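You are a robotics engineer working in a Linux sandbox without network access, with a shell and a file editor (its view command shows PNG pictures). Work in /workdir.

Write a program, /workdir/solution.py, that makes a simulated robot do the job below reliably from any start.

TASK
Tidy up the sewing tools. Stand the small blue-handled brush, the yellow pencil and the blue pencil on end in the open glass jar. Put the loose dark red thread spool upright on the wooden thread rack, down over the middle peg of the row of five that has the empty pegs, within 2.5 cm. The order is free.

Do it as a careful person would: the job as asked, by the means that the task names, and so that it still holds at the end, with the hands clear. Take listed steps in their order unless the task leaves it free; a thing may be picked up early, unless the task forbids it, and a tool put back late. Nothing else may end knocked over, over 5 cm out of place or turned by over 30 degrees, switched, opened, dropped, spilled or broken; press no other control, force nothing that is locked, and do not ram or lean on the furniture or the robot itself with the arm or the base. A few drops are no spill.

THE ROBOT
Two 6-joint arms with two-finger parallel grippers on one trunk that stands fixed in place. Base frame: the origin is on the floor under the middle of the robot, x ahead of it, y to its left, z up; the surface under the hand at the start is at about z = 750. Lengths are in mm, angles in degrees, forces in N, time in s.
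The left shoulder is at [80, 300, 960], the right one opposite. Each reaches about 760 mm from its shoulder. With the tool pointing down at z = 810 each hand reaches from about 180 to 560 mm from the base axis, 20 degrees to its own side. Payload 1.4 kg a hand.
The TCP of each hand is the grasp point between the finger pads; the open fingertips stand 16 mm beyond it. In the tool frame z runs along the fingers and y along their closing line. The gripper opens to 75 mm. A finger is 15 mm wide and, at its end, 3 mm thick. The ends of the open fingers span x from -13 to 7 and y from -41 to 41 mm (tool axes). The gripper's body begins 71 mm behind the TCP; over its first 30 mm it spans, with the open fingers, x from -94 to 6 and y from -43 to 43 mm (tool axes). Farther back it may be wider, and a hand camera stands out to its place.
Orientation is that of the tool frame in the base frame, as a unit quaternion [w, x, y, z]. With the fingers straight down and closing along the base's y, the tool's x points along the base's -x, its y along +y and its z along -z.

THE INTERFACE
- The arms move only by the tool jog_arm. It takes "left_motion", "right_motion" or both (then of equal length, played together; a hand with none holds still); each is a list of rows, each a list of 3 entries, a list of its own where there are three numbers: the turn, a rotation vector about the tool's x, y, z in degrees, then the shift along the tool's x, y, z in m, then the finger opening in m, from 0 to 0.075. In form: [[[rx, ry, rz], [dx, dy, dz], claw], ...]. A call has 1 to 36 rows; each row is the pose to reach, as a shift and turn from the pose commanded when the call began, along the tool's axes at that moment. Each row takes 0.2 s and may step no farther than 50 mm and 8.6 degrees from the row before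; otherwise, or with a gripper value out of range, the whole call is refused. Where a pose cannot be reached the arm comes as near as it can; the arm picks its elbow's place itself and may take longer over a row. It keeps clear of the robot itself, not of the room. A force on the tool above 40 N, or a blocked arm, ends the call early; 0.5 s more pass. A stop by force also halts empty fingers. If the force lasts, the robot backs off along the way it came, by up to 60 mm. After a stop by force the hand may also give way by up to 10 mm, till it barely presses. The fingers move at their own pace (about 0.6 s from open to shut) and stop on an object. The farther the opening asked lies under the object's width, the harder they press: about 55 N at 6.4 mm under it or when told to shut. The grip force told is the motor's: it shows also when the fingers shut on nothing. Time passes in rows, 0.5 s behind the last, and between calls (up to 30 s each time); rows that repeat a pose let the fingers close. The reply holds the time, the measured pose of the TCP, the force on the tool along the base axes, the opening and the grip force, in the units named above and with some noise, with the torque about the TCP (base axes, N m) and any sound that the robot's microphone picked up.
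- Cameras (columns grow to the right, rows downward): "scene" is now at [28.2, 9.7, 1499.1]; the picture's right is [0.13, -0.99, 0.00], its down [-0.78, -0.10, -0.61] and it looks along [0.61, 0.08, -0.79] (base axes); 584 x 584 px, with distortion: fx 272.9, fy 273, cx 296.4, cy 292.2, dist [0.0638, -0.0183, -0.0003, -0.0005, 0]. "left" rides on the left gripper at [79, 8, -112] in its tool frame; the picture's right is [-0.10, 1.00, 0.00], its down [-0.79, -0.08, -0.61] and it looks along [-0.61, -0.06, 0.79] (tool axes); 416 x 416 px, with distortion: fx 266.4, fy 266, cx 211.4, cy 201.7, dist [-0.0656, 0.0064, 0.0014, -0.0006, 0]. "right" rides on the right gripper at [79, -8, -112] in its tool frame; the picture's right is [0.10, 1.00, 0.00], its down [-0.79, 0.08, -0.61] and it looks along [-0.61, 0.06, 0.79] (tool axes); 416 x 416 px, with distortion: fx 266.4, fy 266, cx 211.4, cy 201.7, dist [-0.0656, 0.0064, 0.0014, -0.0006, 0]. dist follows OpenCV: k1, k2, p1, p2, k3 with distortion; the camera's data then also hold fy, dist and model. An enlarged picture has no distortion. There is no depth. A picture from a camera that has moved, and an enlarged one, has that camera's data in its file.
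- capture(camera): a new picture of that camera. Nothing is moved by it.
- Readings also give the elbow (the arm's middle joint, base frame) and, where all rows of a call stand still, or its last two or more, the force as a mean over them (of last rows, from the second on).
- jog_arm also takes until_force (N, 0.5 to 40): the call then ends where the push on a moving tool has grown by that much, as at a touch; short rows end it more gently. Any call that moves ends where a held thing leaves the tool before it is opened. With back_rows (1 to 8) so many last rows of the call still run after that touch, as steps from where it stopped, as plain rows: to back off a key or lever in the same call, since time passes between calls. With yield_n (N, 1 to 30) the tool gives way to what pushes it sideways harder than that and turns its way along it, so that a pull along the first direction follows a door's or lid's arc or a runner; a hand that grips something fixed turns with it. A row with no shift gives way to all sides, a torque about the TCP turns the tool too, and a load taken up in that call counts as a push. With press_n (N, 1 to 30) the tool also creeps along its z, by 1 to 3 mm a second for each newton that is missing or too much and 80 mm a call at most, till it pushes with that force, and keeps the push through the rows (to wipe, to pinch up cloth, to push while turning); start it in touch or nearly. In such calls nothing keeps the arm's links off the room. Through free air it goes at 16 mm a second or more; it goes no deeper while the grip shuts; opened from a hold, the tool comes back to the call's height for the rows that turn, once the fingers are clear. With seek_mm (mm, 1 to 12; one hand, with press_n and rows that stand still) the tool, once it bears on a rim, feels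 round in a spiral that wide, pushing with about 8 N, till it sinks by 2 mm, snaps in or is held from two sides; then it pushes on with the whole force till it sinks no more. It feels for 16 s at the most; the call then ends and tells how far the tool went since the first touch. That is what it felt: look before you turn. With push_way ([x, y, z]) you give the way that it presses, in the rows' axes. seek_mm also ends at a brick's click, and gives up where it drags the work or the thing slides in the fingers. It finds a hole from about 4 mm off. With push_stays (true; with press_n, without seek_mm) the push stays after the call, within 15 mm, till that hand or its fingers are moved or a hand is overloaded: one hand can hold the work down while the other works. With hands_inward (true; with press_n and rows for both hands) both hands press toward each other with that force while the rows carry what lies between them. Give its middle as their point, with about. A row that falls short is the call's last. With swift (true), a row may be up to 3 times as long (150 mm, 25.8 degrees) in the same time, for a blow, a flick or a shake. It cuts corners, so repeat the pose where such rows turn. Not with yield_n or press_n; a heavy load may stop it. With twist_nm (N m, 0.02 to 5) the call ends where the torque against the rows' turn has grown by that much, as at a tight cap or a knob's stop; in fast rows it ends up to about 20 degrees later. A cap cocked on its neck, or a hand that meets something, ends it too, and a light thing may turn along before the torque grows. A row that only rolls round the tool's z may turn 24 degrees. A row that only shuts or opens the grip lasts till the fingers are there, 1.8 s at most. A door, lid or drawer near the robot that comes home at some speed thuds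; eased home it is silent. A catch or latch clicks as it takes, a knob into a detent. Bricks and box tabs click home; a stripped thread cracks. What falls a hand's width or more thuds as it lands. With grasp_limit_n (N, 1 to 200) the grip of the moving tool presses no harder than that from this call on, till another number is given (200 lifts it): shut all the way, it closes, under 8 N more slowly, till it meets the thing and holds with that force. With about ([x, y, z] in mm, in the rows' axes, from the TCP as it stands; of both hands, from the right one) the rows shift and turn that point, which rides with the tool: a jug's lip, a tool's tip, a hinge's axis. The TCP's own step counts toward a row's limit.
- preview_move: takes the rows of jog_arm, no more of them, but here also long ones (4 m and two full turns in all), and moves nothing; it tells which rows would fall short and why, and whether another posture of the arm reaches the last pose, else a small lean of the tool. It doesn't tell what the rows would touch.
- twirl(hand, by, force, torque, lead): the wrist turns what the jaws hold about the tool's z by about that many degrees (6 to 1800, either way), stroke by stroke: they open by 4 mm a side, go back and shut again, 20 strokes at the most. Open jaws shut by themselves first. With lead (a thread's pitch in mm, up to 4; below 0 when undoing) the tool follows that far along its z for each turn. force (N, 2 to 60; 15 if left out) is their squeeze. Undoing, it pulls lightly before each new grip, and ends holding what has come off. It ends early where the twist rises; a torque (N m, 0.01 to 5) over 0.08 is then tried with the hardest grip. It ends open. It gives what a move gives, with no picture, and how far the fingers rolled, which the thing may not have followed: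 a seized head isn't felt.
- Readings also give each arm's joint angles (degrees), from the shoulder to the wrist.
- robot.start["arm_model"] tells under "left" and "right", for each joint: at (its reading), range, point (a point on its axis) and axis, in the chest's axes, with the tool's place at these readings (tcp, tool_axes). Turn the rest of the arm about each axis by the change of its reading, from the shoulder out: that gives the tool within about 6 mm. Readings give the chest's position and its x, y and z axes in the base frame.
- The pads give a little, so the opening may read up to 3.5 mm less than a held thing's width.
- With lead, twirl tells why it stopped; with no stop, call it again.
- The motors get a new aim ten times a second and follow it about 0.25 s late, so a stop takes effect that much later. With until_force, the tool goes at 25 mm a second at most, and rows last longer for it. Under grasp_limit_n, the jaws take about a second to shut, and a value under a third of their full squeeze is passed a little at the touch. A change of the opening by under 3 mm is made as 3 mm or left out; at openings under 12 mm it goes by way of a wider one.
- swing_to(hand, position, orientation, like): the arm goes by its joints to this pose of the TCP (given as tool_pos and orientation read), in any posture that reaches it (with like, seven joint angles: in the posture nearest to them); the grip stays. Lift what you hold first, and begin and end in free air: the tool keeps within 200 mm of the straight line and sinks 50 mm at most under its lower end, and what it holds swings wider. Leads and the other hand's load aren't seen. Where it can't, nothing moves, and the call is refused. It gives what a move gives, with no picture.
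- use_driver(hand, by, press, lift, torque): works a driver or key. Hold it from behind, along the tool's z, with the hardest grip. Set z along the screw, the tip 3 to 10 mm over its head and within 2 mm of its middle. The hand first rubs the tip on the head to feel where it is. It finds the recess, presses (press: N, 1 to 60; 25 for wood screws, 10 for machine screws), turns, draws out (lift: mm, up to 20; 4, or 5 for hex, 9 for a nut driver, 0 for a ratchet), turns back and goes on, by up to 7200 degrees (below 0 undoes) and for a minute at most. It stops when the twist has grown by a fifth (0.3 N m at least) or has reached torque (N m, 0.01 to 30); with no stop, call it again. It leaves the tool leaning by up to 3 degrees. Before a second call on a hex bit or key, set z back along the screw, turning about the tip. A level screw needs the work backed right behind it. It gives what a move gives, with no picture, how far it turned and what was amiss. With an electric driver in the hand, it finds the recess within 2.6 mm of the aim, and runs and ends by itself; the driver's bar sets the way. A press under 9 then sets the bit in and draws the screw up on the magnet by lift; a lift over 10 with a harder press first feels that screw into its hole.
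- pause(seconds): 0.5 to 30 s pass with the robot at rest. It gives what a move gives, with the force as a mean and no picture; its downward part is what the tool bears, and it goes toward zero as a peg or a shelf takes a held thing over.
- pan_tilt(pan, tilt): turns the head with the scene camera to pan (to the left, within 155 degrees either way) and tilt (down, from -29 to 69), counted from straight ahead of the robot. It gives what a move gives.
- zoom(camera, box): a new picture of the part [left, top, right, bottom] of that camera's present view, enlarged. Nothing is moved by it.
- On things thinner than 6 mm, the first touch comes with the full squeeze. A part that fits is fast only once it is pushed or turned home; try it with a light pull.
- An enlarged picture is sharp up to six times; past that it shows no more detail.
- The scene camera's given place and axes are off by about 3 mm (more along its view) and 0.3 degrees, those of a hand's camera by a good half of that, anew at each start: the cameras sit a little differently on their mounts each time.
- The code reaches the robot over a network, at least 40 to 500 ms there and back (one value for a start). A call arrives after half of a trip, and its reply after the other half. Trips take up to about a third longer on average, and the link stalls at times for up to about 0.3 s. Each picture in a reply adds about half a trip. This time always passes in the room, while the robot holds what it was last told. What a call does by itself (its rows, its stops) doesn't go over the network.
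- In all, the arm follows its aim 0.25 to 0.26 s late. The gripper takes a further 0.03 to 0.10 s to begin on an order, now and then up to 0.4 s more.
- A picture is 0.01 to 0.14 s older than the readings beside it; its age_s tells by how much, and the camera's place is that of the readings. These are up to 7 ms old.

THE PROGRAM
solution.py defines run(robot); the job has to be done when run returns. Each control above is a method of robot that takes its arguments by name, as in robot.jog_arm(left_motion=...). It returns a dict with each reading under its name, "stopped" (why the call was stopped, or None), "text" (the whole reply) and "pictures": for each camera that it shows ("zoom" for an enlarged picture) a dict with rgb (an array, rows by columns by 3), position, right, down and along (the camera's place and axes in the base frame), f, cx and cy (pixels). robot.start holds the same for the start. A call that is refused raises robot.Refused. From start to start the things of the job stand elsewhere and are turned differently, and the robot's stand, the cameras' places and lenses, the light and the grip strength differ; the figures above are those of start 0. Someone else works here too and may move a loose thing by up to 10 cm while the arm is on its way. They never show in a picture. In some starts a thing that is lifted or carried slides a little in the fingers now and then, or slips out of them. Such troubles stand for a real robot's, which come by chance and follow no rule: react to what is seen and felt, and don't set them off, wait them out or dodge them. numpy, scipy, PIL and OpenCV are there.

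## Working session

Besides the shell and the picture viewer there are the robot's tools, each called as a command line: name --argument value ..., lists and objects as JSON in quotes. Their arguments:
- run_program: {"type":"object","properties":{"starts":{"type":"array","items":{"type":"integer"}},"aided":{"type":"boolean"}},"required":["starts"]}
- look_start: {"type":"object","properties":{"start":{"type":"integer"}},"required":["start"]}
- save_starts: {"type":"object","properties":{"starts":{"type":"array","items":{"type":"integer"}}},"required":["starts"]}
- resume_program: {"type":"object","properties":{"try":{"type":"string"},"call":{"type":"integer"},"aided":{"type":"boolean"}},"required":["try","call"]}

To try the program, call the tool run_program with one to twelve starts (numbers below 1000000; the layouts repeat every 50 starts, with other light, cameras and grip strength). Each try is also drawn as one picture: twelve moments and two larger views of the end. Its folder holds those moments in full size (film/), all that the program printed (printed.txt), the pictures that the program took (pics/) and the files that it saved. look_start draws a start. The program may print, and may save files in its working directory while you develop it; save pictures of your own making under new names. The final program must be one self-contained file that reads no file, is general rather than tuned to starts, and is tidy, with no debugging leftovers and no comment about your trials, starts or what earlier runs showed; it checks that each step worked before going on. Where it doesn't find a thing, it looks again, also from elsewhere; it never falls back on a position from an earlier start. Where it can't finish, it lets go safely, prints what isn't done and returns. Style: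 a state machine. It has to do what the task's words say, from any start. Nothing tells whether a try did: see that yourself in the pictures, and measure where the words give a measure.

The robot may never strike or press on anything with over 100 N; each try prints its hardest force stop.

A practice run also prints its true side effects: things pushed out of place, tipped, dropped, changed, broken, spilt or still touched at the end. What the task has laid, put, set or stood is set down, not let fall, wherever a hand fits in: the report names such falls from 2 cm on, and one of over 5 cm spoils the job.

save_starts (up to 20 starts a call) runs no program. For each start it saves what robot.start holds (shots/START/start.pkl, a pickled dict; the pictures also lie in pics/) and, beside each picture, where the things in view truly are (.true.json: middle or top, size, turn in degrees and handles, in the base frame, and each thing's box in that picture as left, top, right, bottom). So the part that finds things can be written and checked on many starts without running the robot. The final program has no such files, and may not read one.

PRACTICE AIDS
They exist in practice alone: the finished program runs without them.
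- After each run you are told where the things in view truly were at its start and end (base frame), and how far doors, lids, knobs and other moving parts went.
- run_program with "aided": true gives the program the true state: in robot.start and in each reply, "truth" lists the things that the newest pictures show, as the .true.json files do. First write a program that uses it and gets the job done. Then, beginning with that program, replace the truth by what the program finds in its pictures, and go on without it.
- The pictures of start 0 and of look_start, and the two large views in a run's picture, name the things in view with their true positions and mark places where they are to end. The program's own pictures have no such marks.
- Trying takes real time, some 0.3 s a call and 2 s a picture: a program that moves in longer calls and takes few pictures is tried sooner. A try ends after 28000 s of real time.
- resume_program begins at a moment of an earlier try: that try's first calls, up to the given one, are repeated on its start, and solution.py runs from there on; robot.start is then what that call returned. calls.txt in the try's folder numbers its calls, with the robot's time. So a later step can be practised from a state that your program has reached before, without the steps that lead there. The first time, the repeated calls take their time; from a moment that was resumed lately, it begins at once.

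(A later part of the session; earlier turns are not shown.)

```bash
cd /workdir && cat src/e_job.py
```

```text
# ------------------------------------------------------------------------- the state machine

class Setback(Exception):
    """A step didn't work out. The state machine recovers and looks again."""


def need(condition, complaint):
    if not condition:
        raise Setback(complaint)


class Job:
    """Each state is a method that does one step, checks it and returns the next state.

    prepare > look > select > approach > confirm > grasp, and from there
        a stick:          show > insert > release > look
        the spool:        aim > thread > release > look
        an awkward grip:  lay_down > look
    select leads to search where a thing is missing and to finish where nothing is left to try.
    A setback in any state leads to recover.
    """

    ORDER = (*STICKS, SPOOL)
    ATTEMPTS, SETBACKS, TRIES_IN_HAND = 10, 40, 6

    # Tool poses as x, y, z, yaw and pitch (degrees), for the right arm; the left mirrors them.
    HOME = (230, -470, 1000, -45, 10)
    CALIBRATION_STOPS = [(420, -260, 905, 0, 0), (430, -200, 890, 70, -15), (420, -300, 885, -60, -15),
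                         (470, -270, 900, 20, 35), (400, -150, 890, 20, -10), (390, -340, 890, 0, -15),
                         (440, -120, 900, -40, 0)]
    SEARCH_STOPS = [(440, -300, 930, 0, 0), (420, -70, 930, 20, 0), (400, -250, 930, -70, 0),
                    (400, -200, 930, 90, 0), (560, -330, 950, 15, 25), (560, -80, 960, 20, 25)]

    def __init__(self, robot):
        self.robot = robot
        calibration = Calibration()
        self.left, self.right = (Arm(robot, side, calibration) for side in ("left", "right"))
        self.sight, self.world = Sight(robot, calibration), World()
        self.planner = Planner(self.world, self.sight)
        self.attempts = dict.fromkeys(self.ORDER, 0)
        self.setbacks = self.tries = 0
        self.lifted, self.done = set(), set()
        self.kind, self.arm = self.ORDER[0], self.right
        self.pickup = self.rest = self.goal = self.held = self.doubted = None
        self.side_looks = []

    def run(self):
        state = self.prepare
        while state is not None:
            try:
                state = state()
            except (Setback, self.robot.Refused) as setback:
                print(f"Setback in {state.__name__}: {setback}")
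                self.setbacks += 1
                state = self.recover if self.setbacks < self.SETBACKS else self.finish

    # ----- moves

    def check_move(self, arm, completed):
        if self.held is not None and arm is self.arm:
            need(self.holding(), f"the {self.kind.name} slipped out")
        need(completed, "a move was stopped or fell short")

    def travel(self, arm, target):
        carrying = self.held is not None and arm is self.arm
        path = self.planner.route(arm, target, *((self.held, self.kind) if carrying else ()))
        need(path is not None, "no clear way")
        self.follow(arm, path, target)

    def follow(self, arm, path, target):
        """A move through free air, which has to end where it was meant to."""
        self.check_move(arm, arm.follow(path))
        if arm.miss(target) > 9:
            arm.take_up()
            self.check_move(arm, arm.glide(target) and arm.miss(target) < 9)

    def glide(self, target, speed=80.0):
        self.check_move(self.arm, self.arm.glide(target, speed))

    @staticmethod
    def station(arm, x, y, z, yaw, pitch):
        return pose([x, y * arm.kin.sense, z], tool_axes(yaw * arm.kin.sense * DEG, pitch * DEG))

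    def tour(self, arm, stops):
        """Hand pictures from those of the stops that can be reached."""
        arm.claw = 75.0
        for stop in stops:
            target = self.station(arm, *stop)
            path = self.planner.route(arm, target)
            if path is not None:
                self.follow(arm, path, target)
                yield self.sight.hand(arm)

    def park(self):
        for arm in (self.right, self.left):
            if arm.miss(self.station(arm, *self.HOME)) > 30:
                self.travel(arm, self.station(arm, *self.HOME))

    def holding(self):
        return self.kind.width - 5.5 < self.arm.opening < self.kind.width + 4

    # ----- seeing

    def locate(self, views, wood):
        """Fill in from these views whatever is not known yet."""
        world, area = self.world, (Sight.MAP_ROWS, Sight.MAP_COLUMNS)
        if world.jar is None:
            world.jar = find_jar(Sheet(views, pose(UP * RING_Z), *area), wood)
        if world.rack is None:
            world.rack, full_pegs = find_rack(views, wood, *area) or (None, [])
            world.full_pegs = world.full_pegs or full_pegs
        standing = self.jar_contents() if world.jar is not None else {}
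        views = [view.without([rod.skin() for rod in standing.values()], 6) for view in views]
        sheet = Sheet(views, pose(UP * STICK_Z), *area)
        for kind in reversed(STICKS):
            if world.things[kind] is None:
                alike = world.things[BLUE_PENCIL] if kind is BRUSH else None
                lying = find_stick(sheet.without(alike), wood, kind)
                world.things[kind] = lying or standing.get(kind)
                self.mark(kind, lying is None and (kind in standing or kind in self.done))
        if world.things[SPOOL] is None:
            spool = world.things[SPOOL] = find_spool(sheet, wood, views[0].eye, world)
            if spool is not None and world.rack is not None:
                self.mark(SPOOL, spool.way[2] > 0.9 and np.linalg.norm(spool.end - world.rack[:3, 3]) < 7)

    def jar_contents(self):
        """Those of the sticks that have been lifted which now stand in the jar."""
        jar, contents = self.world.jar, {}
        kinds = [kind for kind in STICKS if kind in self.lifted]
        if kinds:
            looks = [(self.sight.scene(level(jar, JAR_TOP), 130), self.sight.wood["scene"])]
            looks += [(view, wood) for view, wood, jar_then in self.side_looks
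                      if jar_then is not None and math.dist(jar, jar_then) < 8]
            for kind in kinds:
                alike = [rod.skin() for other, rod in contents.items() if other.paint == kind.paint]
                rod = find_standing([(view.without(alike), wood) for view, wood in looks], kind, jar)
                if rod is not None:
                    contents[kind] = rod
        return contents

    def mark(self, kind, done):
        (self.done.add if done else self.done.discard)(kind)

    def known(self, kind):
        place = self.world.rack if kind is SPOOL else self.world.jar
        return place is not None and (kind in self.done or self.world.things[kind] is not None)

    # ----- states

    def prepare(self):
        """Map the table, and let each arm learn from it where its hand truly is."""
        self.park()
        self.sight.aim_head()
        self.sight.make_map(self.sight.survey())
        for arm in (self.left, self.right):
            matches = 0
            for _, matched in self.tour(arm, self.CALIBRATION_STOPS):
                matches += matched
                if matches == 4:
                    break
            self.park()
        return self.look

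    def look(self):
        """With the arms out of the way, find everything anew and see what is done."""
        self.park()
        world, wood, views = self.world, self.sight.wood["scene"], self.sight.survey()
        world.jar = world.rack = None
        world.things = dict.fromkeys(world.things)
        self.locate(views, wood)
        tops = spool_tops(Sheet(views, pose(UP * (TABLE + SPOOL_LENGTH)), Sight.MAP_ROWS, Sight.MAP_COLUMNS), wood)
        own = world.racked_spools() + [rod for rod in world.things.values() if rod is not None]
        world.other_spools = [Rod(level(top, TABLE), UP, SPOOL_LENGTH, SPOOL_RADIUS) for top in tops
                              if all(rod.distance(top) > 12 for rod in own)]
        return self.select

    def select(self):
        """Choose the next thing, the arm and the grasp."""
        for kind in self.ORDER:
            if kind in self.done or self.attempts[kind] >= self.ATTEMPTS:
                continue
            self.kind = kind
            if not self.known(kind):
                self.attempts[kind] += 2
                return self.search
            arms = (self.left, self.right) if kind is SPOOL else (self.right, self.left)
            self.pickup, self.rest = self.planner.plan(arms, kind, self.world.things[kind])
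            if self.pickup is not None:
                self.attempts[kind] += 1
                self.arm = self.pickup.arm
                return self.approach
        return self.finish

    def search(self):
        """Look with the hands' cameras for what the scene camera didn't show."""
        for arm in (self.left, self.right) if self.kind is SPOOL else (self.right, self.left):
            for view, _ in self.tour(arm, self.SEARCH_STOPS):
                self.side_looks[1:] = [(view, self.sight.wood[arm.side], self.world.jar)]
                self.locate([view], self.sight.wood[arm.side])
                if self.known(self.kind):
                    self.park()
                    return self.select
            self.park()
        self.attempts[self.kind] += 3
        return self.look

    def approach(self):
        self.arm.claw = min(self.pickup.opening + 20.0, 75.0)
        self.travel(self.arm, self.pickup.over)
        return self.confirm

    def confirm(self):
        """See from just above that the thing is still there, and centre the grasp on it.

        Where the hand's camera can't make it out, the scene camera has to show it there twice.
        """
        kind, expected = self.kind, self.world.things[self.kind]
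        view, wood = self.sight.hand(self.arm)[0], self.sight.wood[self.arm.side]
        sheet = Sheet.around([view], level(expected.middle, STICK_Z), 150)
        if kind is SPOOL:
            rod = find_spool(sheet, wood, view.eye, self.world)
        else:
            rod = find_stick(sheet, wood, kind, expected)
        print("   confirm", rod, expected)
        if rod is not None and kind is not SPOOL and rod.apart(expected) < 25:
            rod = rod.moved(pose(rod.way * ((expected.middle - rod.middle) @ rod.way)))
        if rod is None and self.doubted is not None and self.doubted.apart(expected) < 6:
            rod = expected
        self.doubted = expected if rod is None else None
        need(rod is not None and rod.apart(expected) < 15, f"the {kind.name} isn't seen where it was")
        motion = slide(expected, rod)
        self.world.things[kind], self.pickup = expected.moved(motion), self.pickup.moved(motion)
        return self.grasp

    def grasp(self):
        """Go down round the thing, shut the fingers and lift it."""
        arm, visit, kind = self.arm, self.pickup, self.kind
        arm.claw = visit.opening
        self.glide(shifted(visit.down, UP * (45 if kind is SPOOL else 16)))
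        self.glide(shifted(visit.down, -UP * kind.press), 50)
        tool, height = arm.pose, arm.pose[2, 3] - visit.down[2, 3]
        print("   down", (inverse(visit.down) @ arm.pose)[:3, 3], round(height, 1), arm.reply[arm.side + "_force"])
        need(height < 7, "the fingers came down on something")
        arm.grip(0)
        print("   gripped", arm.opening)
        need(self.holding(), f"the fingers closed to {arm.opening:.1f} mm")
        rod = self.world.things[kind].moved(inverse(shifted(tool, -UP * height) if kind.press else tool))
        self.held = Rod(rod.end * [1, 0, 1], unit(rod.way * [1, 0, 1]), rod.length, rod.radius)
        self.lifted.add(kind)
        self.tries = 0
        self.glide(visit.over)
        if self.rest is not None:
            return self.lay_down
        return self.aim if kind is SPOOL else self.show

    def lay_down(self):
        """Set the held thing on the table."""
        self.travel(self.arm, self.rest.over)
        self.glide(shifted(self.rest.down, -UP * 3), 50)
        self.arm.grip(self.rest.opening)
        self.held = None
        self.glide(self.rest.over)
        return self.look

    def plan_goal(self):
        self.tries += 1
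        need(self.tries <= self.TRIES_IN_HAND, f"the {self.kind.name} doesn't go into its place")
        self.goal = self.planner.delivery(self.arm, self.kind, self.held, self.tries)[1]
        need(self.goal is not None, f"the {self.kind.name} can't be brought to its place in this grip")

    def see_held(self):
        """A scene view of hand and jar, and the held stick as that view shows it, or None."""
        arm, kind = self.arm, self.kind
        view = self.sight.scene((level(self.world.jar, JAR_TOP) + arm.pose[:3, 3]) / 2, 170).without(arm.solids(), 0)
        alike = [rod.skin() for other, rod in self.world.things.items()
                 if other is not kind and other.paint == kind.paint and rod is not None]
        held = find_held_stick(view.without(alike), self.sight.wood["scene"], kind, arm.pose, self.held)
        print("   held", arm.opening, held, held and round(held.apart(self.held), 1))
        return view, held

    def show(self):
        """Beside the jar, see how the stick sits in the fingers and where the jar is now."""
        world = self.world
        for askew in (45, 62, 32):
            beside = self.planner.showing(self.arm, self.kind, self.held, askew)
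            if beside is None:
                continue
            self.travel(self.arm, beside)
            view, held = self.see_held()
            jar = find_jar(Sheet.around([view], level(world.jar, RING_Z), 50), self.sight.wood["scene"])
            if held is not None and jar is not None:
                need(math.dist(jar, world.jar) < 8, "the jar has been moved")
                world.jar, self.held = jar, held
                return self.insert
        raise Setback(f"the jar and the {self.kind.name} in the fingers aren't both seen")

    def insert(self):
        """Lower the stick through the jar's mouth, in steps that show if it slides or meets anything."""
        self.plan_goal()
        over, down = self.goal.over, self.goal.down
        print("   goal", down[:3, 3], foot_first(self.held).moved(down))
        self.travel(self.arm, over)
        for part in (0.3, 0.55, 0.8, 1.0):
            slid = part < 0.6 and self.tries <= 3 and (self.see_held()[1] or self.held).apart(self.held) > 14
            target = over + part * (down - over)
            if not slid:
                self.glide(target, 60)
            print("   insert", self.arm.pose[:3, 3] - target[:3, 3], self.arm.reply[self.arm.side + "_force"])
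            if slid or self.arm.miss(target) > (8 if part < 1 else 12):
                self.glide(over, 60)
                return self.show
        return self.release

    def aim(self):
        """Bring the spool's hole just over the peg, measuring both in the hand's pictures."""
        arm, world = self.arm, self.world
        self.plan_goal()
        if self.tries == 1:
            self.travel(arm, self.goal.over)
        for _ in range(6):
            view = self.sight.hand(arm)[0]
            self.held = fit_held_spool(view, arm.pose, self.held) or self.held
            spool = foot_first(self.held).moved(arm.pose)
            rack = fit_rack(view.without([spool.skin()]), world.rack, world.full_pegs)
            need(rack is not None, "the rack isn't seen where it was")
            world.rack = rack
            self.goal = self.planner.delivery(arm, SPOOL, self.held)[1] or self.goal
            off = spool.end - carry(rack, UP * (PEG_TOP - BOARD_Z))
            print("   aim", off, spool.way * 57)
            if math.hypot(*off[:2]) < 1.3 and off[2] < 9 and spool.way[2] > math.cos(3 * DEG):
                break
            self.glide(shifted(self.goal.down, UP * (PEG_TOP - BOARD_Z + max(off[2] / 2, 5))), 40)
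        return self.thread

    def thread(self):
        """Lower the spool over the peg, in steps that show if it sits on the peg's top."""
        for height in (26, 13, -1):
            target = shifted(self.goal.down, UP * height)
            self.glide(target, 30)
            print("   thread", self.arm.pose[:3, 3] - target[:3, 3], self.arm.reply[self.arm.side + "_force"])
            if self.arm.pose[2, 3] - target[2, 3] > 6:
                self.glide(shifted(self.goal.down, UP * (PEG_TOP - BOARD_Z + 10)), 40)
                return self.aim
        return self.release

    def release(self):
        """Open, draw the hand back and, at the jar, take a picture from the side."""
        arm = self.arm
        self.world.things[self.kind] = self.held.moved(arm.pose)
        arm.grip(self.goal.opening)
        self.held = None
        self.glide(arm.pose @ pose([0, 0, -80]))
        if self.kind is not SPOOL:
            arm.grip(70)
            self.side_looks = [(self.sight.hand(arm)[0], self.sight.wood[arm.side], self.world.jar)]
        return self.look

    def recover(self):
        """Take what is held back to where it came from; with an empty hand, get clear."""
        if self.sight.map is None:
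            return self.prepare
        if self.held is not None and self.holding():
            self.rest = self.pickup
            return self.lay_down
        self.held = None
        if self.arm.opening < self.kind.width + 5:
            self.arm.grip(self.kind.width + 10)
        if self.arm.pose[2, 3] < JAR_TOP + 60:
            self.arm.glide(self.arm.pose @ pose([0, 0, -50]))
        return self.look

    def finish(self):
        """Let go of anything still held where it can't fall, clear the hands and report."""
        try:
            if self.held is not None and self.holding():
                for _ in range(30):
                    lower = shifted(self.arm.pose, -UP * 10)
                    if not self.arm.glide(lower, 40) or self.arm.miss(lower) > 6:
                        break
                self.arm.grip(self.kind.width + 15)
                self.arm.glide(self.arm.pose @ pose([0, 0, -60]))
            self.held = None
            self.park()
        except (Setback, self.robot.Refused) as setback:
            print(f"The arms are not parked: {setback}")
        left = [kind.name for kind in self.ORDER if kind not in self.done]
        print("Not done: " + ", ".join(left) if left else "All four things are in their places.")
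        return None


def run(robot):
    Job(robot).run()
```

```bash
cd /workdir && for s in 21 14 17; do echo == $s; cut -c1-190 runs/014_start$s/out.txt | grep -vE "insert|thread|aim|rack fit|held fit|spool score" | head -90; done
```

```text
== 21
[0] prepare brush
[32] look brush
   seen {'brus': [366, -159, 754], 'yell': [549, -378, 754], 'blue': [472, -104, 754], 'spoo': [502, 211, 778]} jar [ 632.1 -224.8  750. ] others 1 pegs 6 done []
[40] select brush
[40] approach brush right [ 407.4 -175.6  765.5] (-22, -15) o34 
[41] confirm brush
   confirm None Rod([ 318.2 -139.8  754. ] [ 92.8 -37.2   0. ])
Setback in confirm: the brush isn't seen where it was
[42] recover brush
[43] look brush
   seen {'brus': [379, -244, 754], 'yell': [549, -377, 754], 'blue': [472, -104, 754], 'spoo': [502, 211, 778]} jar [ 632.4 -224.9  750. ] others 1 pegs 6 done []
[52] select brush
[52] approach brush right [ 420.1 -262.8  765.5] (-25, -15) o34 
[53] confirm brush
   confirm Rod([ 333.6 -222.1  754. ] [ 90.6 -42.3   0. ]) Rod([ 332.7 -222.8  754. ] [ 90.9 -41.6   0. ])
[54] grasp brush
   down [ 2.4 -0.3 -1.7] 2.3 [-3.8, -1.1, 4.8]
   gripped 9.0
[58] show brush
   held 8.8 Rod([88.2  4.7 40.2] [-95.4   0.  -29.9]) 6.5
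   goal [ 622.4 -227.   853.9] Rod([ 623.7 -221.2  757. ] [ 7.9  3.7 99.6])
   held 8.8 Rod([88.   4.2 31.8] [-97.7  -0.  -21.3]) 8.4
   held 8.8 Rod([88.5  5.6 36.3] [-96.7  -0.  -25.6]) 4.1
[67] release brush
  (no grain match)
[71] look brush
   standing brush 0.98933434 0.96918756
   seen {'brus': [639, -215, 807], 'yell': [549, -378, 754], 'blue': [472, -104, 754], 'spoo': [502, 211, 778]} jar [ 632.2 -224.9  750. ] others 1 pegs 6 done ['brus']
[81] select brush
[81] approach yellow pencil right [ 543.  -420.2  765.3] (-98, -5) o32 
[82] confirm yellow pencil
   confirm None Rod([ 561.7 -292.6  754. ] [-14.5 -98.9   0. ])
Setback in confirm: the yellow pencil isn't seen where it was
[83] recover yellow pencil
[83] look yellow pencil
   standing brush 0.9904565 0.9734
   seen {'brus': [638, -216, 807], 'yell': [550, -378, 754], 'blue': [473, -105, 754], 'spoo': [502, 211, 778]} jar [ 633.  -225.2  750. ] others 1 pegs 6 done ['brus']
[93] select yellow pencil
[93] approach yellow pencil right [ 543.7 -420.6  765.3] (-98, -5) o32 
[94] confirm yellow pencil
   confirm None Rod([ 562.3 -293.   754. ] [-14.5 -98.9   0. ])
[95] grasp yellow pencil
   down [-0.6 -3.5 -2. ] 1.9 [-0.4, -0.3, 4.5]
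   gripped 5.9
[99] show yellow pencil
   held 5.9 Rod([127.2   1.1  23.7] [-99.5  -0.   -9.6]) 1.6
   goal [ 638.3 -233.9  885.9] Rod([ 627.7 -237.6  757. ] [15.7  7.3 98.5])
   held 5.9 Rod([127.4   0.1  26. ] [-99.3  -0.  -11.5]) 2.5
   held 5.9 Rod([125.3   4.7  23.6] [-99.6   0.   -9.2]) 4.2
[109] release yellow pencil
  (no grain match)
[113] look yellow pencil
   standing brush 0.9689852 0.9769927
   standing yellow pencil 0.9639005 0.93530834
   seen {'brus': [638, -215, 805], 'yell': [648, -221, 830], 'blue': [473, -105, 754], 'spoo': [502, 211, 778]} jar [ 633.1 -225.4  750. ] others 1 pegs 6 done ['brus', 'yell']
[123] select yellow pencil
[123] approach blue pencil right [ 472.8 -150.1  765.5] (-90, -15) o32 
[124] confirm blue pencil
   confirm Rod([ 473.5 -193.   754. ] [ -0.2 100.    0. ]) Rod([ 472.7 -191.   754. ] [  0.2 100.    0. ])
[125] grasp blue pencil
   down [ 0.1 -2.4 -2.9] 2.9 [-3.3, -1.9, 6.8]
   gripped 5.6
[129] show blue pencil
   held 5.6 Rod([-44.4   7.    1.2] [96.7 -0.  25.4]) 7.4
   goal [ 614.2 -237.   887. ] Rod([ 613.8 -230.   757. ] [ 8.5  1.8 99.6])
   held 5.6 Rod([-41.2   2.6  -0. ] [95.9  0.  28.2]) 5.9
   held 5.6 Rod([-44.1   6.6   1.6] [96.9  0.  24.5]) 1.4
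[139] release blue pencil
  (no grain match)
[143] look blue pencil
   standing brush 0.94244313 0.9795108
   standing yellow pencil 0.7994214 0.9232402
   standing blue pencil 0.72533524 0.37460527
   seen {'brus': [761, -277, 754], 'yell': [650, -221, 832], 'blue': [624, -210, 832], 'spoo': [502, 211, 778]} jar [ 633.3 -225.7  750. ] others 1 pegs 6 done ['blue', 'yell']
[153] select blue pencil
[153] approach spool left [501.9 210.8 790. ] (0, 25) o59 
[154] confirm spool
   confirm Rod([503.9 211.1 750. ] [  0.   0. 100.]) Rod([501.9 210.8 750. ] [  0.   0. 100.])
[155] grasp spool
   down [ 2.2 -0.9  1.1] -1.9 [-1.6, -0.4, 2.7]
   gripped 27.9
[166] release spool
[168] look spool
   standing brush 0.94320923 0.97881734
   standing yellow pencil 0.7989796 0.92038316
   standing blue pencil 0.7277231 0.37373906
   seen {'brus': [761, -277, 754], 'yell': [650, -221, 832], 'blue': [624, -210, 832], 'spoo': [499, 70, 790]} jar [ 633.3 -225.7  750. ] others 1 pegs 6 done ['blue', 'spoo', 'yell']
[178] select spool
[178] finish brush
Not done: brush
== 14
[0] prepare brush
[32] look brush
   seen {'brus': [360, -84, 754], 'yell': [489, -340, 754], 'blue': [464, -55, 754], 'spoo': [491, 256, 778]} jar [ 529.8 -132.2  750. ] others 1 pegs 6 done []
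[40] select brush
[40] approach brush right [356.2 -39.5 765.5] (95, -15) o34 
[42] confirm brush
   confirm Rod([ 363.8 -134.8  754. ] [-8.3 99.7  0. ]) Rod([ 364.1 -135.3  754. ] [-8.2 99.7  0. ])
[43] grasp brush
   down [ 1.8  0.5 -3.1] 3.5 [1.7, 1.9, 5.4]
   gripped 9.0
[47] show brush
   held 9.0 Rod([88.1  4.7 39.9] [-95.6   0.  -29.5]) 6.0
   goal [ 529.  -129.9  853.6] Rod([ 525.6 -124.1  757. ] [16.8 -4.5 98.5])
   held 8.8 None None
   held 8.8 None None
[56] release brush
[60] look brush
   standing brush 0.99973613 0.9994456
   seen {'brus': [534, -134, 800], 'yell': [489, -340, 754], 'blue': [464, -55, 754], 'spoo': [491, 257, 778]} jar [ 529.8 -132.3  750. ] others 1 pegs 6 done ['brus']
[70] select brush
[70] approach yellow pencil right [ 481.6 -295.8  765.5] (99, -15) o32 
[72] confirm yellow pencil
   confirm Rod([ 501.4 -422.5  754. ] [-14.5  98.9   0. ]) Rod([ 501.7 -425.3  754. ] [-15.3  98.8   0. ])
[73] grasp yellow pencil
   down [ 1.4 -1.  -2.2] 2.4 [0.3, 0.9, 5.3]
   gripped 0.0
Setback in grasp: the fingers closed to 0.0 mm
[76] recover yellow pencil
[78] look yellow pencil
   standing brush 0.99987817 0.9999207
   seen {'brus': [534, -132, 800], 'yell': [530, -372, 754], 'blue': [464, -55, 754], 'spoo': [491, 257, 778]} jar [ 530.  -132.4  750. ] others 1 pegs 6 done ['brus']
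[89] select yellow pencil
[89] approach yellow pencil right [ 523.2 -327.8  765.5] (98, -15) o32 
[91] confirm yellow pencil
   confirm Rod([ 542.  -454.6  754. ] [-13.6  99.1   0. ]) Rod([ 541.6 -457.6  754. ] [-14.1  99.    0. ])
[92] grasp yellow pencil
   down [ 0.3  0.1 -2.5] 2.5 [-1.7, 0.0, 4.6]
   gripped 5.4
[96] show yellow pencil
   held 5.4 Rod([121.8   3.7  45.6] [-96.5  -0.  -26.2]) 4.2
   goal [ 527.  -153.5  887.1] Rod([ 523.8 -151.6  757. ] [ 3.   8.2 99.6])
   held 5.4 Rod([118.9   7.4  46.4] [-96.6  -0.  -25.8]) 5.1
   held 5.4 Rod([118.3   7.7  46.5] [-96.6  -0.  -25.8]) 5.7
[105] release yellow pencil
  (no grain match)
[109] look yellow pencil
   standing brush 0.92250276 0.92390597
   standing yellow pencil 0.9491604 0.99706954
   seen {'brus': [550, -138, 754], 'yell': [531, -117, 832], 'blue': [464, -55, 754], 'spoo': [492, 257, 778]} jar [ 530.8 -132.6  750. ] others 1 pegs 6 done ['yell']
[120] select yellow pencil
[120] approach blue pencil right [464.5 -57.8 766.2] (90, 15) o32 REST [420.  -53.3 766.2]
[122] confirm blue pencil
   confirm Rod([ 465.5 -138.9  754. ] [ -0.3 100.    0. ]) Rod([ 464.5 -140.6  754. ] [ -0.1 100.    0. ])
[123] grasp blue pencil
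   down [-1.   0.5 -1.1] 1.3 [1.0, 1.8, 4.3]
   gripped 5.8
[127] lay_down blue pencil
[131] look blue pencil
   standing brush 0.92349297 0.93106186
   standing yellow pencil 0.9447006 0.99702895
   standing blue pencil 0.3702933 0.0
   seen {'brus': [543, -138, 804], 'yell': [531, -117, 832], 'blue': [417, -51, 754], 'spoo': [492, 258, 778]} jar [ 530.8 -132.7  750. ] others 1 pegs 6 done ['yell', 'brus']
[142] select blue pencil
[142] approach blue pencil right [ 416.8 -110.1  765.5] (-90, -15) o32 
[143] confirm blue pencil
   confirm Rod([ 416.8 -139.   754. ] [  1.4 100.    0. ]) Rod([ 416.6 -137.   754. ] [  0.6 100.    0. ])
[144] grasp blue pencil
   down [-0.8 -3.2 -3.3] 3.0 [-4.8, -1.5, 7.9]
   gripped 6.5
[148] show blue pencil
   held 6.5 Rod([-27.6   4.8   4.9] [96.2  0.  27.2]) 5.5
   goal [ 523.8 -151.3  904.3] Rod([ 519.5 -149.1  757. ] [ 5.   7.1 99.6])
   held 6.5 Rod([-27.6   2.5   4.3] [96.3  0.  27. ]) 2.5
   held 6.5 Rod([-30.1   6.1   4.4] [96.2 -0.  27.3]) 3.0
[158] release blue pencil
  (no grain match)
[162] look blue pencil
   standing brush 0.8474617 0.9868523
   standing yellow pencil 0.8446068 0.8943712
   standing blue pencil 0.62091625 0.7497938
   seen {'brus': [523, -135, 801], 'yell': [533, -121, 831], 'blue': [525, -131, 834], 'spoo': [492, 258, 778]} jar [ 530.9 -132.8  750. ] others 1 pegs 6 done ['yell', 'blue', 'brus']
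[172] select blue pencil
[172] approach spool left [492.  257.9 790. ] (0, 25) o59 
[173] confirm spool
   confirm Rod([492.7 257.8 750. ] [  0.   0. 100.]) Rod([492.  257.9 750. ] [  0.   0. 100.])
[174] grasp spool
   down [ 0.9 -0.2  0.9] -1.2 [0.3, 0.8, 1.4]
   gripped 27.9
[185] release spool
[187] look spool
== 17
[0] prepare brush
[32] look brush
   seen {'brus': [412, -78, 754], 'yell': [506, -201, 754], 'blue': [399, 54, 754], 'spoo': [506, 312, 778]} jar [ 574.8 -227.1  750. ] others 0 pegs 6 done []
[40] select brush
[40] approach brush right [412.3 -77.8 765. ] (34, 0) o34 REST [420. -75. 765.]
[41] confirm brush
   confirm Rod([454.1 -49.3 754. ] [-82.4 -56.6   0. ]) Rod([454.5 -49.2 754. ] [-82.7 -56.2   0. ])
[42] grasp brush
   down [ 1.7 -0.2 -1.1] 1.1 [0.6, -1.5, 4.5]
   gripped 8.8
[46] lay_down brush
[50] look brush
   standing brush 0.32721272 0.0
   seen {'brus': [417, -74, 754], 'yell': [507, -202, 754], 'blue': [399, 54, 754], 'spoo': [507, 312, 778]} jar [ 575.3 -227.7  750. ] others 0 pegs 6 done []
[61] select brush
[61] approach brush right [ 416.8 -119.4  765.5] (-90, -15) o34 
[62] confirm brush
   confirm Rod([418.  -24.8 754. ] [  -1.6 -100.     0. ]) Rod([417.2 -23.3 754. ] [  -0.5 -100.     0. ])
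[63] grasp brush
   down [-0.3 -1.9 -2.4] 2.2 [-3.2, -0.5, 6.0]
   gripped 9.0
[67] show brush
   held 9.0 Rod([84.   4.3 41.2] [-94.7  -0.  -32.2]) 9.0
   goal [ 573.6 -225.4  850.4] Rod([ 569.2 -221.1  757. ] [17.4 -0.  98.5])
   held 9.0 Rod([96.4  0.3 68. ] [-54.4  -0.  -83.9]) 59.5
[73] show brush
   held 9.0 Rod([83.7  4.4 40.4] [-94.9   0.  -31.5]) 0.8
   goal [ 574.2 -225.   849.9] Rod([ 571.2 -219.7  757. ] [16.8 -4.5 98.5])
   held 9.0 None None
   held 9.0 None None
[82] release brush
[86] look brush
   standing brush 0.9957209 0.9988109
   seen {'brus': [595, -232, 806], 'yell': [507, -202, 754], 'blue': [398, 55, 754], 'spoo': [506, 312, 778]} jar [ 575.2 -228.   750. ] others 0 pegs 6 done ['brus']
[96] select brush
[96] approach yellow pencil right [ 506.5 -169.5  765.5] (90, -15) o32 
[98] confirm yellow pencil
   confirm Rod([ 508.1 -113.9  754. ] [  -0.3 -100.     0. ]) Rod([ 506.4 -115.6  754. ] [   0.2 -100.     0. ])
[99] grasp yellow pencil
   down [-0.1  0.5 -2.2] 2.1 [1.0, 1.6, 4.6]
   gripped 6.2
[103] show yellow pencil
   held 6.2 Rod([-56.4   3.5  -3.2] [96.4  0.  26.7]) 4.4
   goal [ 563.8 -222.4  874.4] Rod([ 565.6 -218.9  757. ] [ 8.7 -0.  99.6])
   held 6.2 None None
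   held 6.2 None None
[113] release yellow pencil
[117] look yellow pencil
   standing brush 0.8614821 0.6106731
   standing yellow pencil 0.9921528 0.98372763
   seen {'brus': [559, -214, 807], 'yell': [597, -223, 840], 'blue': [399, 54, 754], 'spoo': [507, 312, 778]} jar [ 575.7 -228.2  750. ] others 0 pegs 6 done ['brus', 'yell']
[127] select yellow pencil
[127] approach blue pencil right [365.4  84.2 765.5] (139, -15) o32 
[129] confirm blue pencil
   confirm Rod([332.9 113.8 754. ] [ 74.8 -66.3   0. ]) Rod([334.7 111.2 754. ] [ 75.  -66.1   0. ])
[130] grasp blue pencil
   down [-0.6  2.1 -3.1] 2.8 [1.5, 2.5, 3.7]
   gripped 0.0
Setback in grasp: the fingers closed to 0.0 mm
[133] recover blue pencil
[135] look blue pencil
   standing brush 0.8613816 0.6113257
   standing yellow pencil 0.9919737 0.9833032
   seen {'brus': [558, -214, 807], 'yell': [596, -222, 840], 'blue': [464, 25, 754], 'spoo': [507, 312, 778]} jar [ 575.1 -227.9  750. ] others 0 pegs 6 done ['brus', 'yell']
[146] select blue pencil
[146] approach blue pencil right [439.4  46.3 765.5] (139, -15) o32 
[148] confirm blue pencil
   confirm Rod([396.8  84.2 754. ] [ 75.6 -65.5   0. ]) Rod([398.6  81.4 754. ] [ 75.8 -65.3   0. ])
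[149] grasp blue pencil
   down [ 1.6  3.5 -1.6] 1.9 [-4.2, -5.8, 5.5]
   gripped 6.2
[153] show blue pencil
   held 6.2 Rod([-59.7   6.8  -3.9] [96.3  0.  27. ]) 8.0
   goal [ 566.6 -239.2  870.9] Rod([ 556.9 -236.2  757. ] [15.7  7.3 98.5])
   held 6.2 Rod([-56.6   4.5  -3.8] [96.1 -0.  27.7]) 3.9
   held 6.2 Rod([-58.5   7.5  -3.6] [96.2  0.  27.2]) 1.4
[163] release blue pencil
[167] look blue pencil
   standing brush 0.9923035 0.9970986
   standing yellow pencil 0.89873636 0.77497053
   standing blue pencil 0.4261714 0.5982474
   seen {'brus': [582, -236, 802], 'yell': [593, -220, 836], 'blue': [592, -221, 833], 'spoo': [507, 312, 778]} jar [ 575.1 -227.8  750. ] others 0 pegs 6 done ['brus', 'yell', 'blue']
[177] select blue pencil
[177] approach spool left [507.1 312.  790. ] (0, 25) o59 
[178] confirm spool
   confirm Rod([508.2 312.  750. ] [  0.   0. 100.]) Rod([507.1 312.  750. ] [  0.   0. 100.])
[179] grasp spool
   down [ 1.1 -1.1  1.2] -1.6 [0.6, 0.2, 2.5]
   gripped 27.9
[190] release spool
```

```bash
cd /workdir && cat src/c_find.py
```

```text
# ---------------------------------------------------------------------------- finding things

def ramp(value, low, high):
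    return np.clip((value - low) / (high - low), 0, 1).astype(np.float32)


class Colours:
    """How much each cell of an image has each colour, judged against the table's wood."""

    def __init__(self, rgb, wood):
        light, red, green = np.moveaxis(tones(blur(rgb, 0.7)) - wood, -1, 0)
        red_level = light + (2 * red + green) / 3
        self.blue = (np.maximum(ramp(-red - green, 0.52, 0.8), ramp(-red - green, 0.4, 0.62) * ramp(-light, 0.15, 0.45))
                     * ramp(0.35 * red - green, 0.0, 0.12) * ramp(-red, 0.15, 0.28))
        self.glare = ramp(light, 0.12, 0.35) * ramp(-red, 0.03, 0.12)
        self.yellow = ramp(green - red, 0.4, 0.7) * ramp(light, -0.9, -0.6)
        self.gold = ramp(green - red, 0.1, 0.5)
        self.orange = ramp(green, 0.15, 0.3) * ramp(red, 0.03, 0.12) * ramp(light, -0.8, -0.55)
        self.pink = ramp(red - green, 0.15, 0.3) * ramp(red_level, -0.2, 0.1)
        self.dark_red = ramp(red, 0.45, 0.7) * ramp(-red_level, -0.55, -0.35)
        self.white = ramp(light, 0.1, 0.35) * ramp(-abs(red + 0.12), -0.3, -0.2) * ramp(-green, -0.1, 0.0)
        self.black = ramp(-light, 0.5, 0.9)
        self.light = light


@dataclass(frozen=True)
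class Kind:
    """A thing to tidy. A stick has a painted part and a marked end, measured from its butt."""
    name: str
    length: float
    width: float
    press: float = 0.0
    paint: str = ""
    painted: tuple = ()
    mark: str = ""
    marked: tuple = ()


BRUSH = Kind("brush", 102, 10, 4, "blue", (0, 75), "black", (84, 100))
YELLOW_PENCIL = Kind("yellow pencil", 172, 8, 4, "yellow", (22, 157), "pink", (1, 9))
BLUE_PENCIL = Kind("blue pencil", 172, 8, 4, "blue", (22, 157), "pink", (1, 9))
SPOOL = Kind("spool", 56, 29)
STICKS = (BRUSH, YELLOW_PENCIL, BLUE_PENCIL)
STICK_Z = TABLE + 4
SURE_PAINT = {"blue": 0.62, "yellow": 0.3}

JAR_RADIUS, JAR_MOUTH, JAR_FLOOR, JAR_TOP = 36.0, 24.0, TABLE + 4, TABLE + 93
RING_RADIUS, RING_Z = 28.5, TABLE + 76

SPOOL_RADIUS, SPOOL_LENGTH, THREAD_RADIUS, FLANGE = 14.1, 56.0, 13.25, 4.4
BOARD_Z, PEG_TOP, PEG_RADIUS, PEG_PITCH, ROW_GAP = TABLE + 12, TABLE + 47, 2.75, 40.0, 44.0
PEGS = np.array([(x, k * PEG_PITCH, 0) for x in (0, ROW_GAP) for k in range(-2, 3)])


@dataclass
class Rod:
    """A cylinder or tube: one end, the way to the other, and its size."""
    end: np.ndarray
    way: np.ndarray
    length: float
    radius: float
    bore: float = -math.inf

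    def at(self, distance):
        return self.end + np.multiply.outer(distance, self.way)

    @property
    def middle(self):
        return self.at(self.length / 2)

    def moved(self, matrix):
        return Rod(carry(matrix, self.end), matrix[:3, :3] @ self.way, self.length, self.radius)

    def reversed(self):
        return Rod(self.at(self.length), -self.way, self.length, self.radius)

    def distance(self, points):
        """How far points lie outside the cylinder; below zero inside it."""
        offset = points - self.end
        along = offset @ self.way
        out = np.sqrt(np.maximum((offset * offset).sum(-1) - along * along, 0))
        radial = np.maximum(out - self.radius, self.bore - out)
        axial = np.abs(along - self.length / 2) - self.length / 2
        return np.where((radial > 0) & (axial > 0), np.hypot(radial, axial), np.maximum(radial, axial))

    def skin(self):
        """Points on the cylinder's surface."""
        side = unit(np.cross(self.way, np.eye(3)[np.abs(self.way).argmin()]))
        ring = circle(self.radius, 8)[:, :2] @ [side, np.cross(self.way, side)]
        return (self.at(np.arange(0, self.length + 1, self.length / round(self.length / 7)))[:, None] + ring).reshape(-1, 3)

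    def apart(self, other):
        """How far the ends of two rods are from each other, whichever way round they lie."""
        return min(max(np.linalg.norm(self.end - rod.end),
                       np.linalg.norm(self.at(self.length) - rod.at(rod.length)))
                   for rod in (other, other.reversed()))


def main_line(points):
    middle = points.mean(0)
    return middle, np.linalg.eigh(np.cov((points - middle).T))[1][:, 1]


def thin_lines(mask):
    """Straight thin streaks in a mask, the fullest first."""
    wide = cv2.morphologyEx(mask.astype(np.uint8), cv2.MORPH_OPEN, disc(8)) > 0
    points = np.argwhere(mask & ~wide).astype(float)

    def on(line):
        offset = points - line[0]
        return (abs(offset @ [-line[1][1], line[1][0]]) < 5.5) & (abs(offset @ line[1]) < 120)

    for _ in range(8):
        if len(points) < 60:
            return
        patches = [points[np.linalg.norm(points - seed, axis=1) < 25]
                   for seed in points[::max(1, len(points) // 60)]]
        lines = [main_line(patch) for patch in patches if len(patch) > 20]
        if not lines:
            return
        line = max(lines, key=lambda candidate: on(candidate).sum())
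        for _ in range(3):
            if on(line).sum() > 10:
                line = main_line(points[on(line)])
        yield line
        points = points[~on(line)]


def find_stick(sheet, wood, kind, expected=None):
    """The stick of that kind that lies in the sheet's plane, from its butt, or None.

    With an expected place, a part of the stick is enough, provided it lies near that place.
    """
    colours = Colours(sheet.rgb, wood)
    seen = shrink(sheet.seen, 2)
    paint, mark = getattr(colours, kind.paint) * seen, getattr(colours, kind.mark) * seen
    along, across = np.arange(-220, 221), np.arange(-11, 12)
    core, flank = abs(across) <= 3, abs(across) >= 9
    place = np.arange(-25, kind.length + 25)
    body = (place >= kind.painted[0]) & (place < kind.painted[1])
    cap = (place >= kind.marked[0]) & (place < kind.marked[1])
    best, best_score = None, 0.0
    seeds = paint if expected is None else np.maximum(paint, colours.glare * seen)
    for middle, axis in thin_lines(seeds > 0.5):
        for way in (axis, -axis):
            points = sheet.place(middle + along[:, None, None] * way
                                 + across[None, :, None] * [-way[1], way[0]])
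            visible = sheet.at(seen, points)[:, core].mean(1) > 0.6
            strip = sheet.at(paint, points)
            beside = strip[:, flank].mean(1)
            painted = np.clip(np.sort(strip[:, core], 1)[:, -3:].mean(1) - beside, 0, 1)
            glare = sheet.at(colours.glare, points)[:, core].max(1)
            marked = sheet.at(mark, points)[:, core].mean(1)

            def total(values, part):
                return np.correlate(values * visible, part.astype(float), "valid")

            shown = total(np.ones(len(along)), body)
            score = (total(np.maximum(painted, 0.7 * glare) - 0.45, body) - total(painted, ~body)
                     + 2 * total(marked - 0.3, cap))
            butts = sheet.place(middle + (along[:len(score), None] - place[0]) * way)
            direction = sheet.plane[:3, :2] @ way
            if expected is None:
                needed = np.where(total(marked - 0.15, cap) > 0, 0.2, 0.45)
                good = ((score > needed * shown) & (shown > 0.6 * body.sum())
                        & (total(painted, body) > SURE_PAINT[kind.paint] * shown))
            else:
                off = np.linalg.norm(butts + direction * kind.length / 2 - expected.middle, axis=1)
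                good = (score > 0.28 * shown) & (shown >= 20) & (off < 60) & (direction @ expected.way > 0.6)
                score = score - 0.05 * off
            score = score * good
            if score.max() > best_score:
                best_score = score.max()
                best = Rod(butts[score.argmax()], direction, kind.length, kind.width / 2)
    return best


def find_held_stick(view, wood, kind, tool, held):
    """A held stick in the tool frame, as a view from the side shows it, or None.

    Its distance from the camera follows from its having to pass between the fingertips.
    """
    plane = tool @ pose(held.middle, turn([math.pi / 2, 0, 0]))
    rod = find_stick(Sheet([view], plane, (-150, 151), (-150, 151)), wood, kind, held.moved(tool))
    if rod is None:
        return None
    rod = rod.moved(inverse(tool))
    pinch = held.at((UP * FINGER_TIP - held.end) @ held.way)
    sight_line = unit(rod.middle - carry(inverse(tool), view.eye))
    across = np.cross(rod.way, [0, 1, 0])
    slope = sight_line @ across
    depth = (pinch - rod.end) @ across * slope / (slope ** 2 + 0.05)
    return rod.moved(pose(sight_line * np.clip(depth, -15, 15)))


def find_standing(looks, kind, jar):
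    """The stick of that kind that stands in the jar, as (view, wood) pairs show it, or None."""
    def spots(radius, z):
        grid = np.array([(x, y, 0.0) for x in range(-30, 31, 3) for y in range(-30, 31, 3)])
        return level(jar, z) + grid[np.linalg.norm(grid, axis=1) <= radius]

    def paint(view, wood):
        """How much paint the view shows for each distance along the stick, mouth and foot."""
        scale = view.focal[0] / np.linalg.norm(jar - view.eye)
        painted = getattr(Colours(view.rgb, wood), kind.paint) * (view.cover == 0)
        thin = blur(cv2.morphologyEx(painted, cv2.MORPH_TOPHAT, disc(round(12 * scale))), 1.2 * scale)
        thin = np.pad(thin[1:-1, 1:-1], 1)
        return [view.sample(view.project(feet + distance * ways), thin) for distance in distances.ravel()]

    feet, mouths = spots(JAR_RADIUS - 5, JAR_FLOOR + 2), spots(JAR_MOUTH, JAR_TOP)
    ways = unit(mouths[:, None] - feet)
    butt_down = np.linspace(*kind.painted, 17)[1:-1]
    distances = np.array([butt_down, kind.length - butt_down[::-1]])
    samples = np.array([paint(*look) for look in looks]).reshape(len(looks), 2, -1, *ways.shape[:2])
    scores = samples.sum((0, 2))
    flipped, i, j = np.unravel_index(scores.argmax(), scores.shape)
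    found = samples[:, flipped, :, i, j].max(0)
    print("   standing", kind.name, found.mean(), found[-5:].mean())
    if found.mean() < 0.25 or found[-5:].mean() < 0.3:
        return None
    rod = Rod(feet[j], ways[i, j], kind.length, kind.width / 2)
    return rod.reversed() if flipped else rod


def band(inner, outer, size):
    """A kernel that averages over a ring."""
    radius = np.hypot(*np.mgrid[-size:size + 1, -size:size + 1])
    kernel = ramp(radius, inner - 0.5, inner + 0.5) - ramp(radius, outer - 0.5, outer + 0.5)
    return kernel / kernel.sum()


def peaks(sheet, score, least, spacing):
    """The sheet's local best points that score at least so much, the best first."""
    found = []
    top = (score >= cv2.dilate(score, disc(spacing))) & (score > least) & shrink(sheet.seen, 2)
    for i, j in sorted(np.argwhere(top[1:-1, 1:-1]) + 1, key=lambda cell: -score[tuple(cell)]):
        s = score[i - 1:i + 2, j - 1:j + 2]
        fine = [0.5 * (b - a) / max(2 * m - a - b, 1e-6) for a, m, b in (s[:, 1], s[1])]
        found.append(sheet.place(np.add([i, j], fine)))
    return found


def find_jar(sheet, wood):
    """The middle of the gold ring round the jar's neck, in a sheet at the ring's height."""
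    gold = Colours(sheet.rgb, wood).gold * sheet.seen
    thin = cv2.morphologyEx(gold, cv2.MORPH_TOPHAT, disc(4))
    ring = band(RING_RADIUS - 1.5, RING_RADIUS + 1.5, int(RING_RADIUS) + 3)
    found = peaks(sheet, cv2.filter2D(ramp(thin, 0.1, 0.5), -1, ring), 0.4, 20)
    return level(found[0], TABLE) if found else None


def spool_tops(sheet, wood):
    """White discs of a spool's size with a dark hole, in a sheet at their height."""
    colours = Colours(sheet.rgb, wood)
    rim, outside = (cv2.filter2D(colours.white, -1, band(*ring, 20)) for ring in ((12, 14), (16, 18)))
    face, hole = (cv2.filter2D(colours.light, -1, band(*ring, 20)) for ring in ((5, 13), (-1, 3)))
    return peaks(sheet, (rim - 0.7 * outside) * ramp(face - hole, 0.15, 0.6), 0.4, 8)


def find_rack(views, wood, rows, columns):
    """The frame at the foot of the open row's middle peg, its x toward the full row, and the
    places in that frame of the pegs that bear a spool. None where it isn't seen."""
    tops = np.array(spool_tops(Sheet(views, pose(UP * (BOARD_Z + SPOOL_LENGTH)), rows, columns), wood))
    board = Sheet(views, pose(UP * BOARD_Z), rows, columns)
    orange = Colours(board.rgb, wood).orange
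    steps = np.arange(-2, 3)[:, None] * PEG_PITCH
    best, best_score = None, 0.25
    for a, b in itertools.permutations(tops, 2):
        if abs(np.linalg.norm(b - a) - 4 * PEG_PITCH) > 6:
            continue
        gaps = np.linalg.norm(((a + b) / 2 + steps * unit(b - a))[:, None] - tops, axis=-1)
        if (gaps.min(1) < 4).sum() < 4:
            continue
        back = np.cross(unit(b - a), UP)
        frame = pose(level((a + b) / 2 - ROW_GAP * back, BOARD_Z), turn(UP * bearing(back)))
        strip = np.array([(x, y, 0) for x in (-19, -16, -10) for y in range(-90, 91, 5)])
        score = board.at(orange, carry(frame, strip)).mean()
        if score > best_score:
            best, best_score = frame, score
    if best is None:
        return None
    seen = carry(inverse(best), tops) * [1, 1, 0]
    return best, [peg for peg in PEGS if peg[0] > 0 or np.linalg.norm(seen - peg, axis=1).min() < 6]


def spool_skin(spool, eye):
    """Points of a spool that face the eye: on the thread, and on the white end."""
    toward = eye - spool.middle
    side = unit(np.cross(spool.way, toward))
    front = np.cross(side, spool.way)
    angles = np.linspace(-1.2, 1.2, 7)[:, None]
    thread = (spool.at(np.linspace(FLANGE + 2, SPOOL_LENGTH - FLANGE - 3, 8))[:, None]
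              + THREAD_RADIUS * (np.cos(angles) * front + np.sin(angles) * side))
    face = spool.at(SPOOL_LENGTH * (toward @ spool.way > 0))
    rings = np.vstack([circle(r, 12) for r in (7.0, SPOOL_RADIUS - 1.5)])
    return thread.reshape(-1, 3), face + rings[:, :1] * front + rings[:, 1:2] * side


def find_spool(sheet, wood, eye, world):
    """The dark red spool, standing or lying on the table or the rack's board, or None."""
    colours = Colours(sheet.rgb, wood)
    red, white = blur(colours.dark_red * sheet.seen, 1.5), blur(colours.white * sheet.seen, 1.5)

    def best_shift(guess, reach, step):
        steps = np.arange(-reach, reach + 0.1, step)
        shifts = np.array([(x, y, 0) for x in steps for y in steps])
        thread, face = (meet_level(eye, skin + shifts[:, None] - eye, sheet.plane[2, 3])
                        for skin in spool_skin(guess, eye))
        score = sheet.at(red, thread).mean(1) + sheet.at(white - red, face).mean(1)
        for other in world.racked_spools():
            score *= np.linalg.norm((guess.middle + shifts - other.end)[:, :2], axis=1) > 22
        return score.max(), guess.moved(pose(shifts[score.argmax()]))

    _, _, stats, middles = cv2.connectedComponentsWithStats((red > 0.5).astype(np.uint8))
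    guesses = [(SPOOL_LENGTH / 2, UP)] + [(SPOOL_RADIUS, heading(a * DEG)) for a in range(0, 180, 6)]
    found = []
    for middle in middles[1:][stats[1:, cv2.CC_STAT_AREA] > 250]:
        ray = sheet.place(middle[::-1]) - eye
        for (height, way), floor in itertools.product(guesses, (TABLE, BOARD_Z)):
            guess = Rod(meet_level(eye, ray, floor + height) - way * SPOOL_LENGTH / 2, way,
                        SPOOL_LENGTH, SPOOL_RADIUS)
            score, spool = best_shift(best_shift(guess, 21, 3)[1], 2, 0.5)
            if world.floor(spool.middle) == floor:
                found.append((score, spool))
    score, spool = max(found, key=lambda pair: pair[0], default=(0, None))
    print("   spool score", score)
    return spool if score > 1.15 else None


def arc(middle, way, radius, eye, near):
    """Points along the near or far half of a circle, and the ways in which it runs there."""
    side = unit(np.cross(way, eye - middle))
    front = np.cross(side, way) * (1 if near else -1)
    angles = np.linspace(-1.15, 1.15, 13)[:, None]
    return (middle + radius * (np.cos(angles) * front + np.sin(angles) * side),
            np.cos(angles) * side - np.sin(angles) * front)


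def thread_outline(spool, eye):
    """The border of a spool's thread as the eye sees it: points, their ways and an inner point."""
    if (eye - spool.middle) @ spool.way < 0:
        spool = spool.reversed()
    pieces = [arc(spool.at(FLANGE), spool.way, THREAD_RADIUS, eye, True),
              arc(spool.at(SPOOL_LENGTH - FLANGE), spool.way, SPOOL_RADIUS, eye, True)]
    side = unit(np.cross(spool.way, eye - spool.middle))
    front = np.cross(side, spool.way)
    sine = THREAD_RADIUS / ((eye - spool.middle) @ front)
    for sign in (-1, 1):
        line = spool.at(np.linspace(6, 44, 13)) + THREAD_RADIUS * (sine * front + sign * math.sqrt(1 - sine ** 2) * side)
        pieces.append((line, np.tile(spool.way, (len(line), 1))))
    points, ways = (np.vstack(column) for column in zip(*pieces))
    return points, ways, np.tile(spool.middle + THREAD_RADIUS * front, (len(points), 1))


def tops_outline(tops, eye):
    """The borders of the white ends of standing spools: points, their ways and inner points."""
    pieces = [(*arc(top - UP * FLANGE * near, UP, SPOOL_RADIUS, eye, near), np.tile(top, (13, 1)))
              for top in tops for near in (False, True)]
    return tuple(np.vstack(column) for column in zip(*pieces))


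def fit_outline(view, image, outline, start, spread, step):
    """Fit x so that outline(x) runs where the image falls off outward by about step.

    Gives x and the share of the visible outline that lies on such an edge.
    """
    x, agreeing = np.array(start, float), 0.0
    for reach in (9.0, 5.0, 3.0, 2.0):
        points, ways, inner = outline(x)
        pixels = view.project(points)
        normals = unit(view.project(points + ways) - pixels) @ [[0, 1], [-1, 0]]
        normals *= np.sign(((pixels - view.project(inner)) * normals).sum(1, keepdims=True))
        offsets = np.arange(-reach - 1, reach + 1.01, 0.25)
        probes = pixels[:, None] + offsets[:, None] * normals[:, None]
        profile = view.sample(probes, image)
        fall = np.maximum(profile[:, :-8] - profile[:, 8:], 0)
        crest = np.maximum(fall - 0.75 * fall.max(1, keepdims=True), 0) + 1e-9
        crest *= abs(offsets[4:-4] - offsets[4:-4][fall.argmax(1), None]) <= 1.5
        edges = pixels + normals * (crest @ offsets[4:-4] / crest.sum(1))[:, None]
        visible = view.shows(probes).all(1)
        used = visible & (fall.max(1) > step / 3)
        if used.sum() < 15:
            return x, 0.0

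        def residual(trial):
            return ((view.project(outline(trial)[0]) - edges) * normals).sum(1)[used]

        x, _ = robust_fit(residual, x, np.zeros(len(x)), np.diag(np.square(spread)), (reach / 2, reach / 4, 0.5))
        agreeing = (abs(residual(x)) < 1).sum() / visible.sum()
    return x, agreeing


def fit_rack(view, rack, pegs):
    """The rack's frame made exact by the white ends of the spools on these pegs, or None."""
    tops = np.array(pegs) + UP * SPOOL_LENGTH

    def frame(x):
        return rack @ pose(x[:3], turn(UP * x[3]))

    white = blur(np.log(view.rgb.min(-1) + 30), 0.6)
    x, agreeing = fit_outline(view, white, lambda x: tops_outline(carry(frame(x), tops), view.eye),
                              np.zeros(4), [4, 4, 3, DEG], 0.3)
    print("   rack fit", x, round(agreeing, 2))
    return frame(x) if agreeing > 0.6 else None


def fit_held_spool(view, tool, held):
    """The spool in the tool frame, made exact by the outline of its thread, or None."""
    def moved(x):
        return held.moved(pose(x[:3], turn([x[4], x[3], 0])))

    def outline(x):
        return thread_outline(moved(x).moved(tool), view.eye)

    def contrast(x):
        points, _, inner = outline(x)
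        pixels, inner = view.project(points), view.project(inner)
        inward = 4 * unit(inner - pixels)
        return np.mean(view.sample([pixels + inward], red) - view.sample([pixels - inward], red))

    rgb = blur(view.rgb, 0.8)
    red = np.clip((rgb[..., 0] - rgb[..., 1]) / (rgb[..., 0] + 12), 0.2, 0.6)
    slides = itertools.product(range(-9, 10, 3), [0], range(-9, 10, 3), np.arange(-24, 25, 6) * DEG, [0])
    start = max(slides, key=lambda x: contrast(x) - 0.002 * math.hypot(x[0], x[2], 40 * x[3]))
    x, agreeing = fit_outline(View(view.picture, view.pose), red, outline, start, [3, 3, 3, 5 * DEG, DEG], 0.25)
    print("   held fit", x[:3], x[3:] / DEG, round(agreeing, 2))
    return moved(x) if agreeing > 0.6 else None
```

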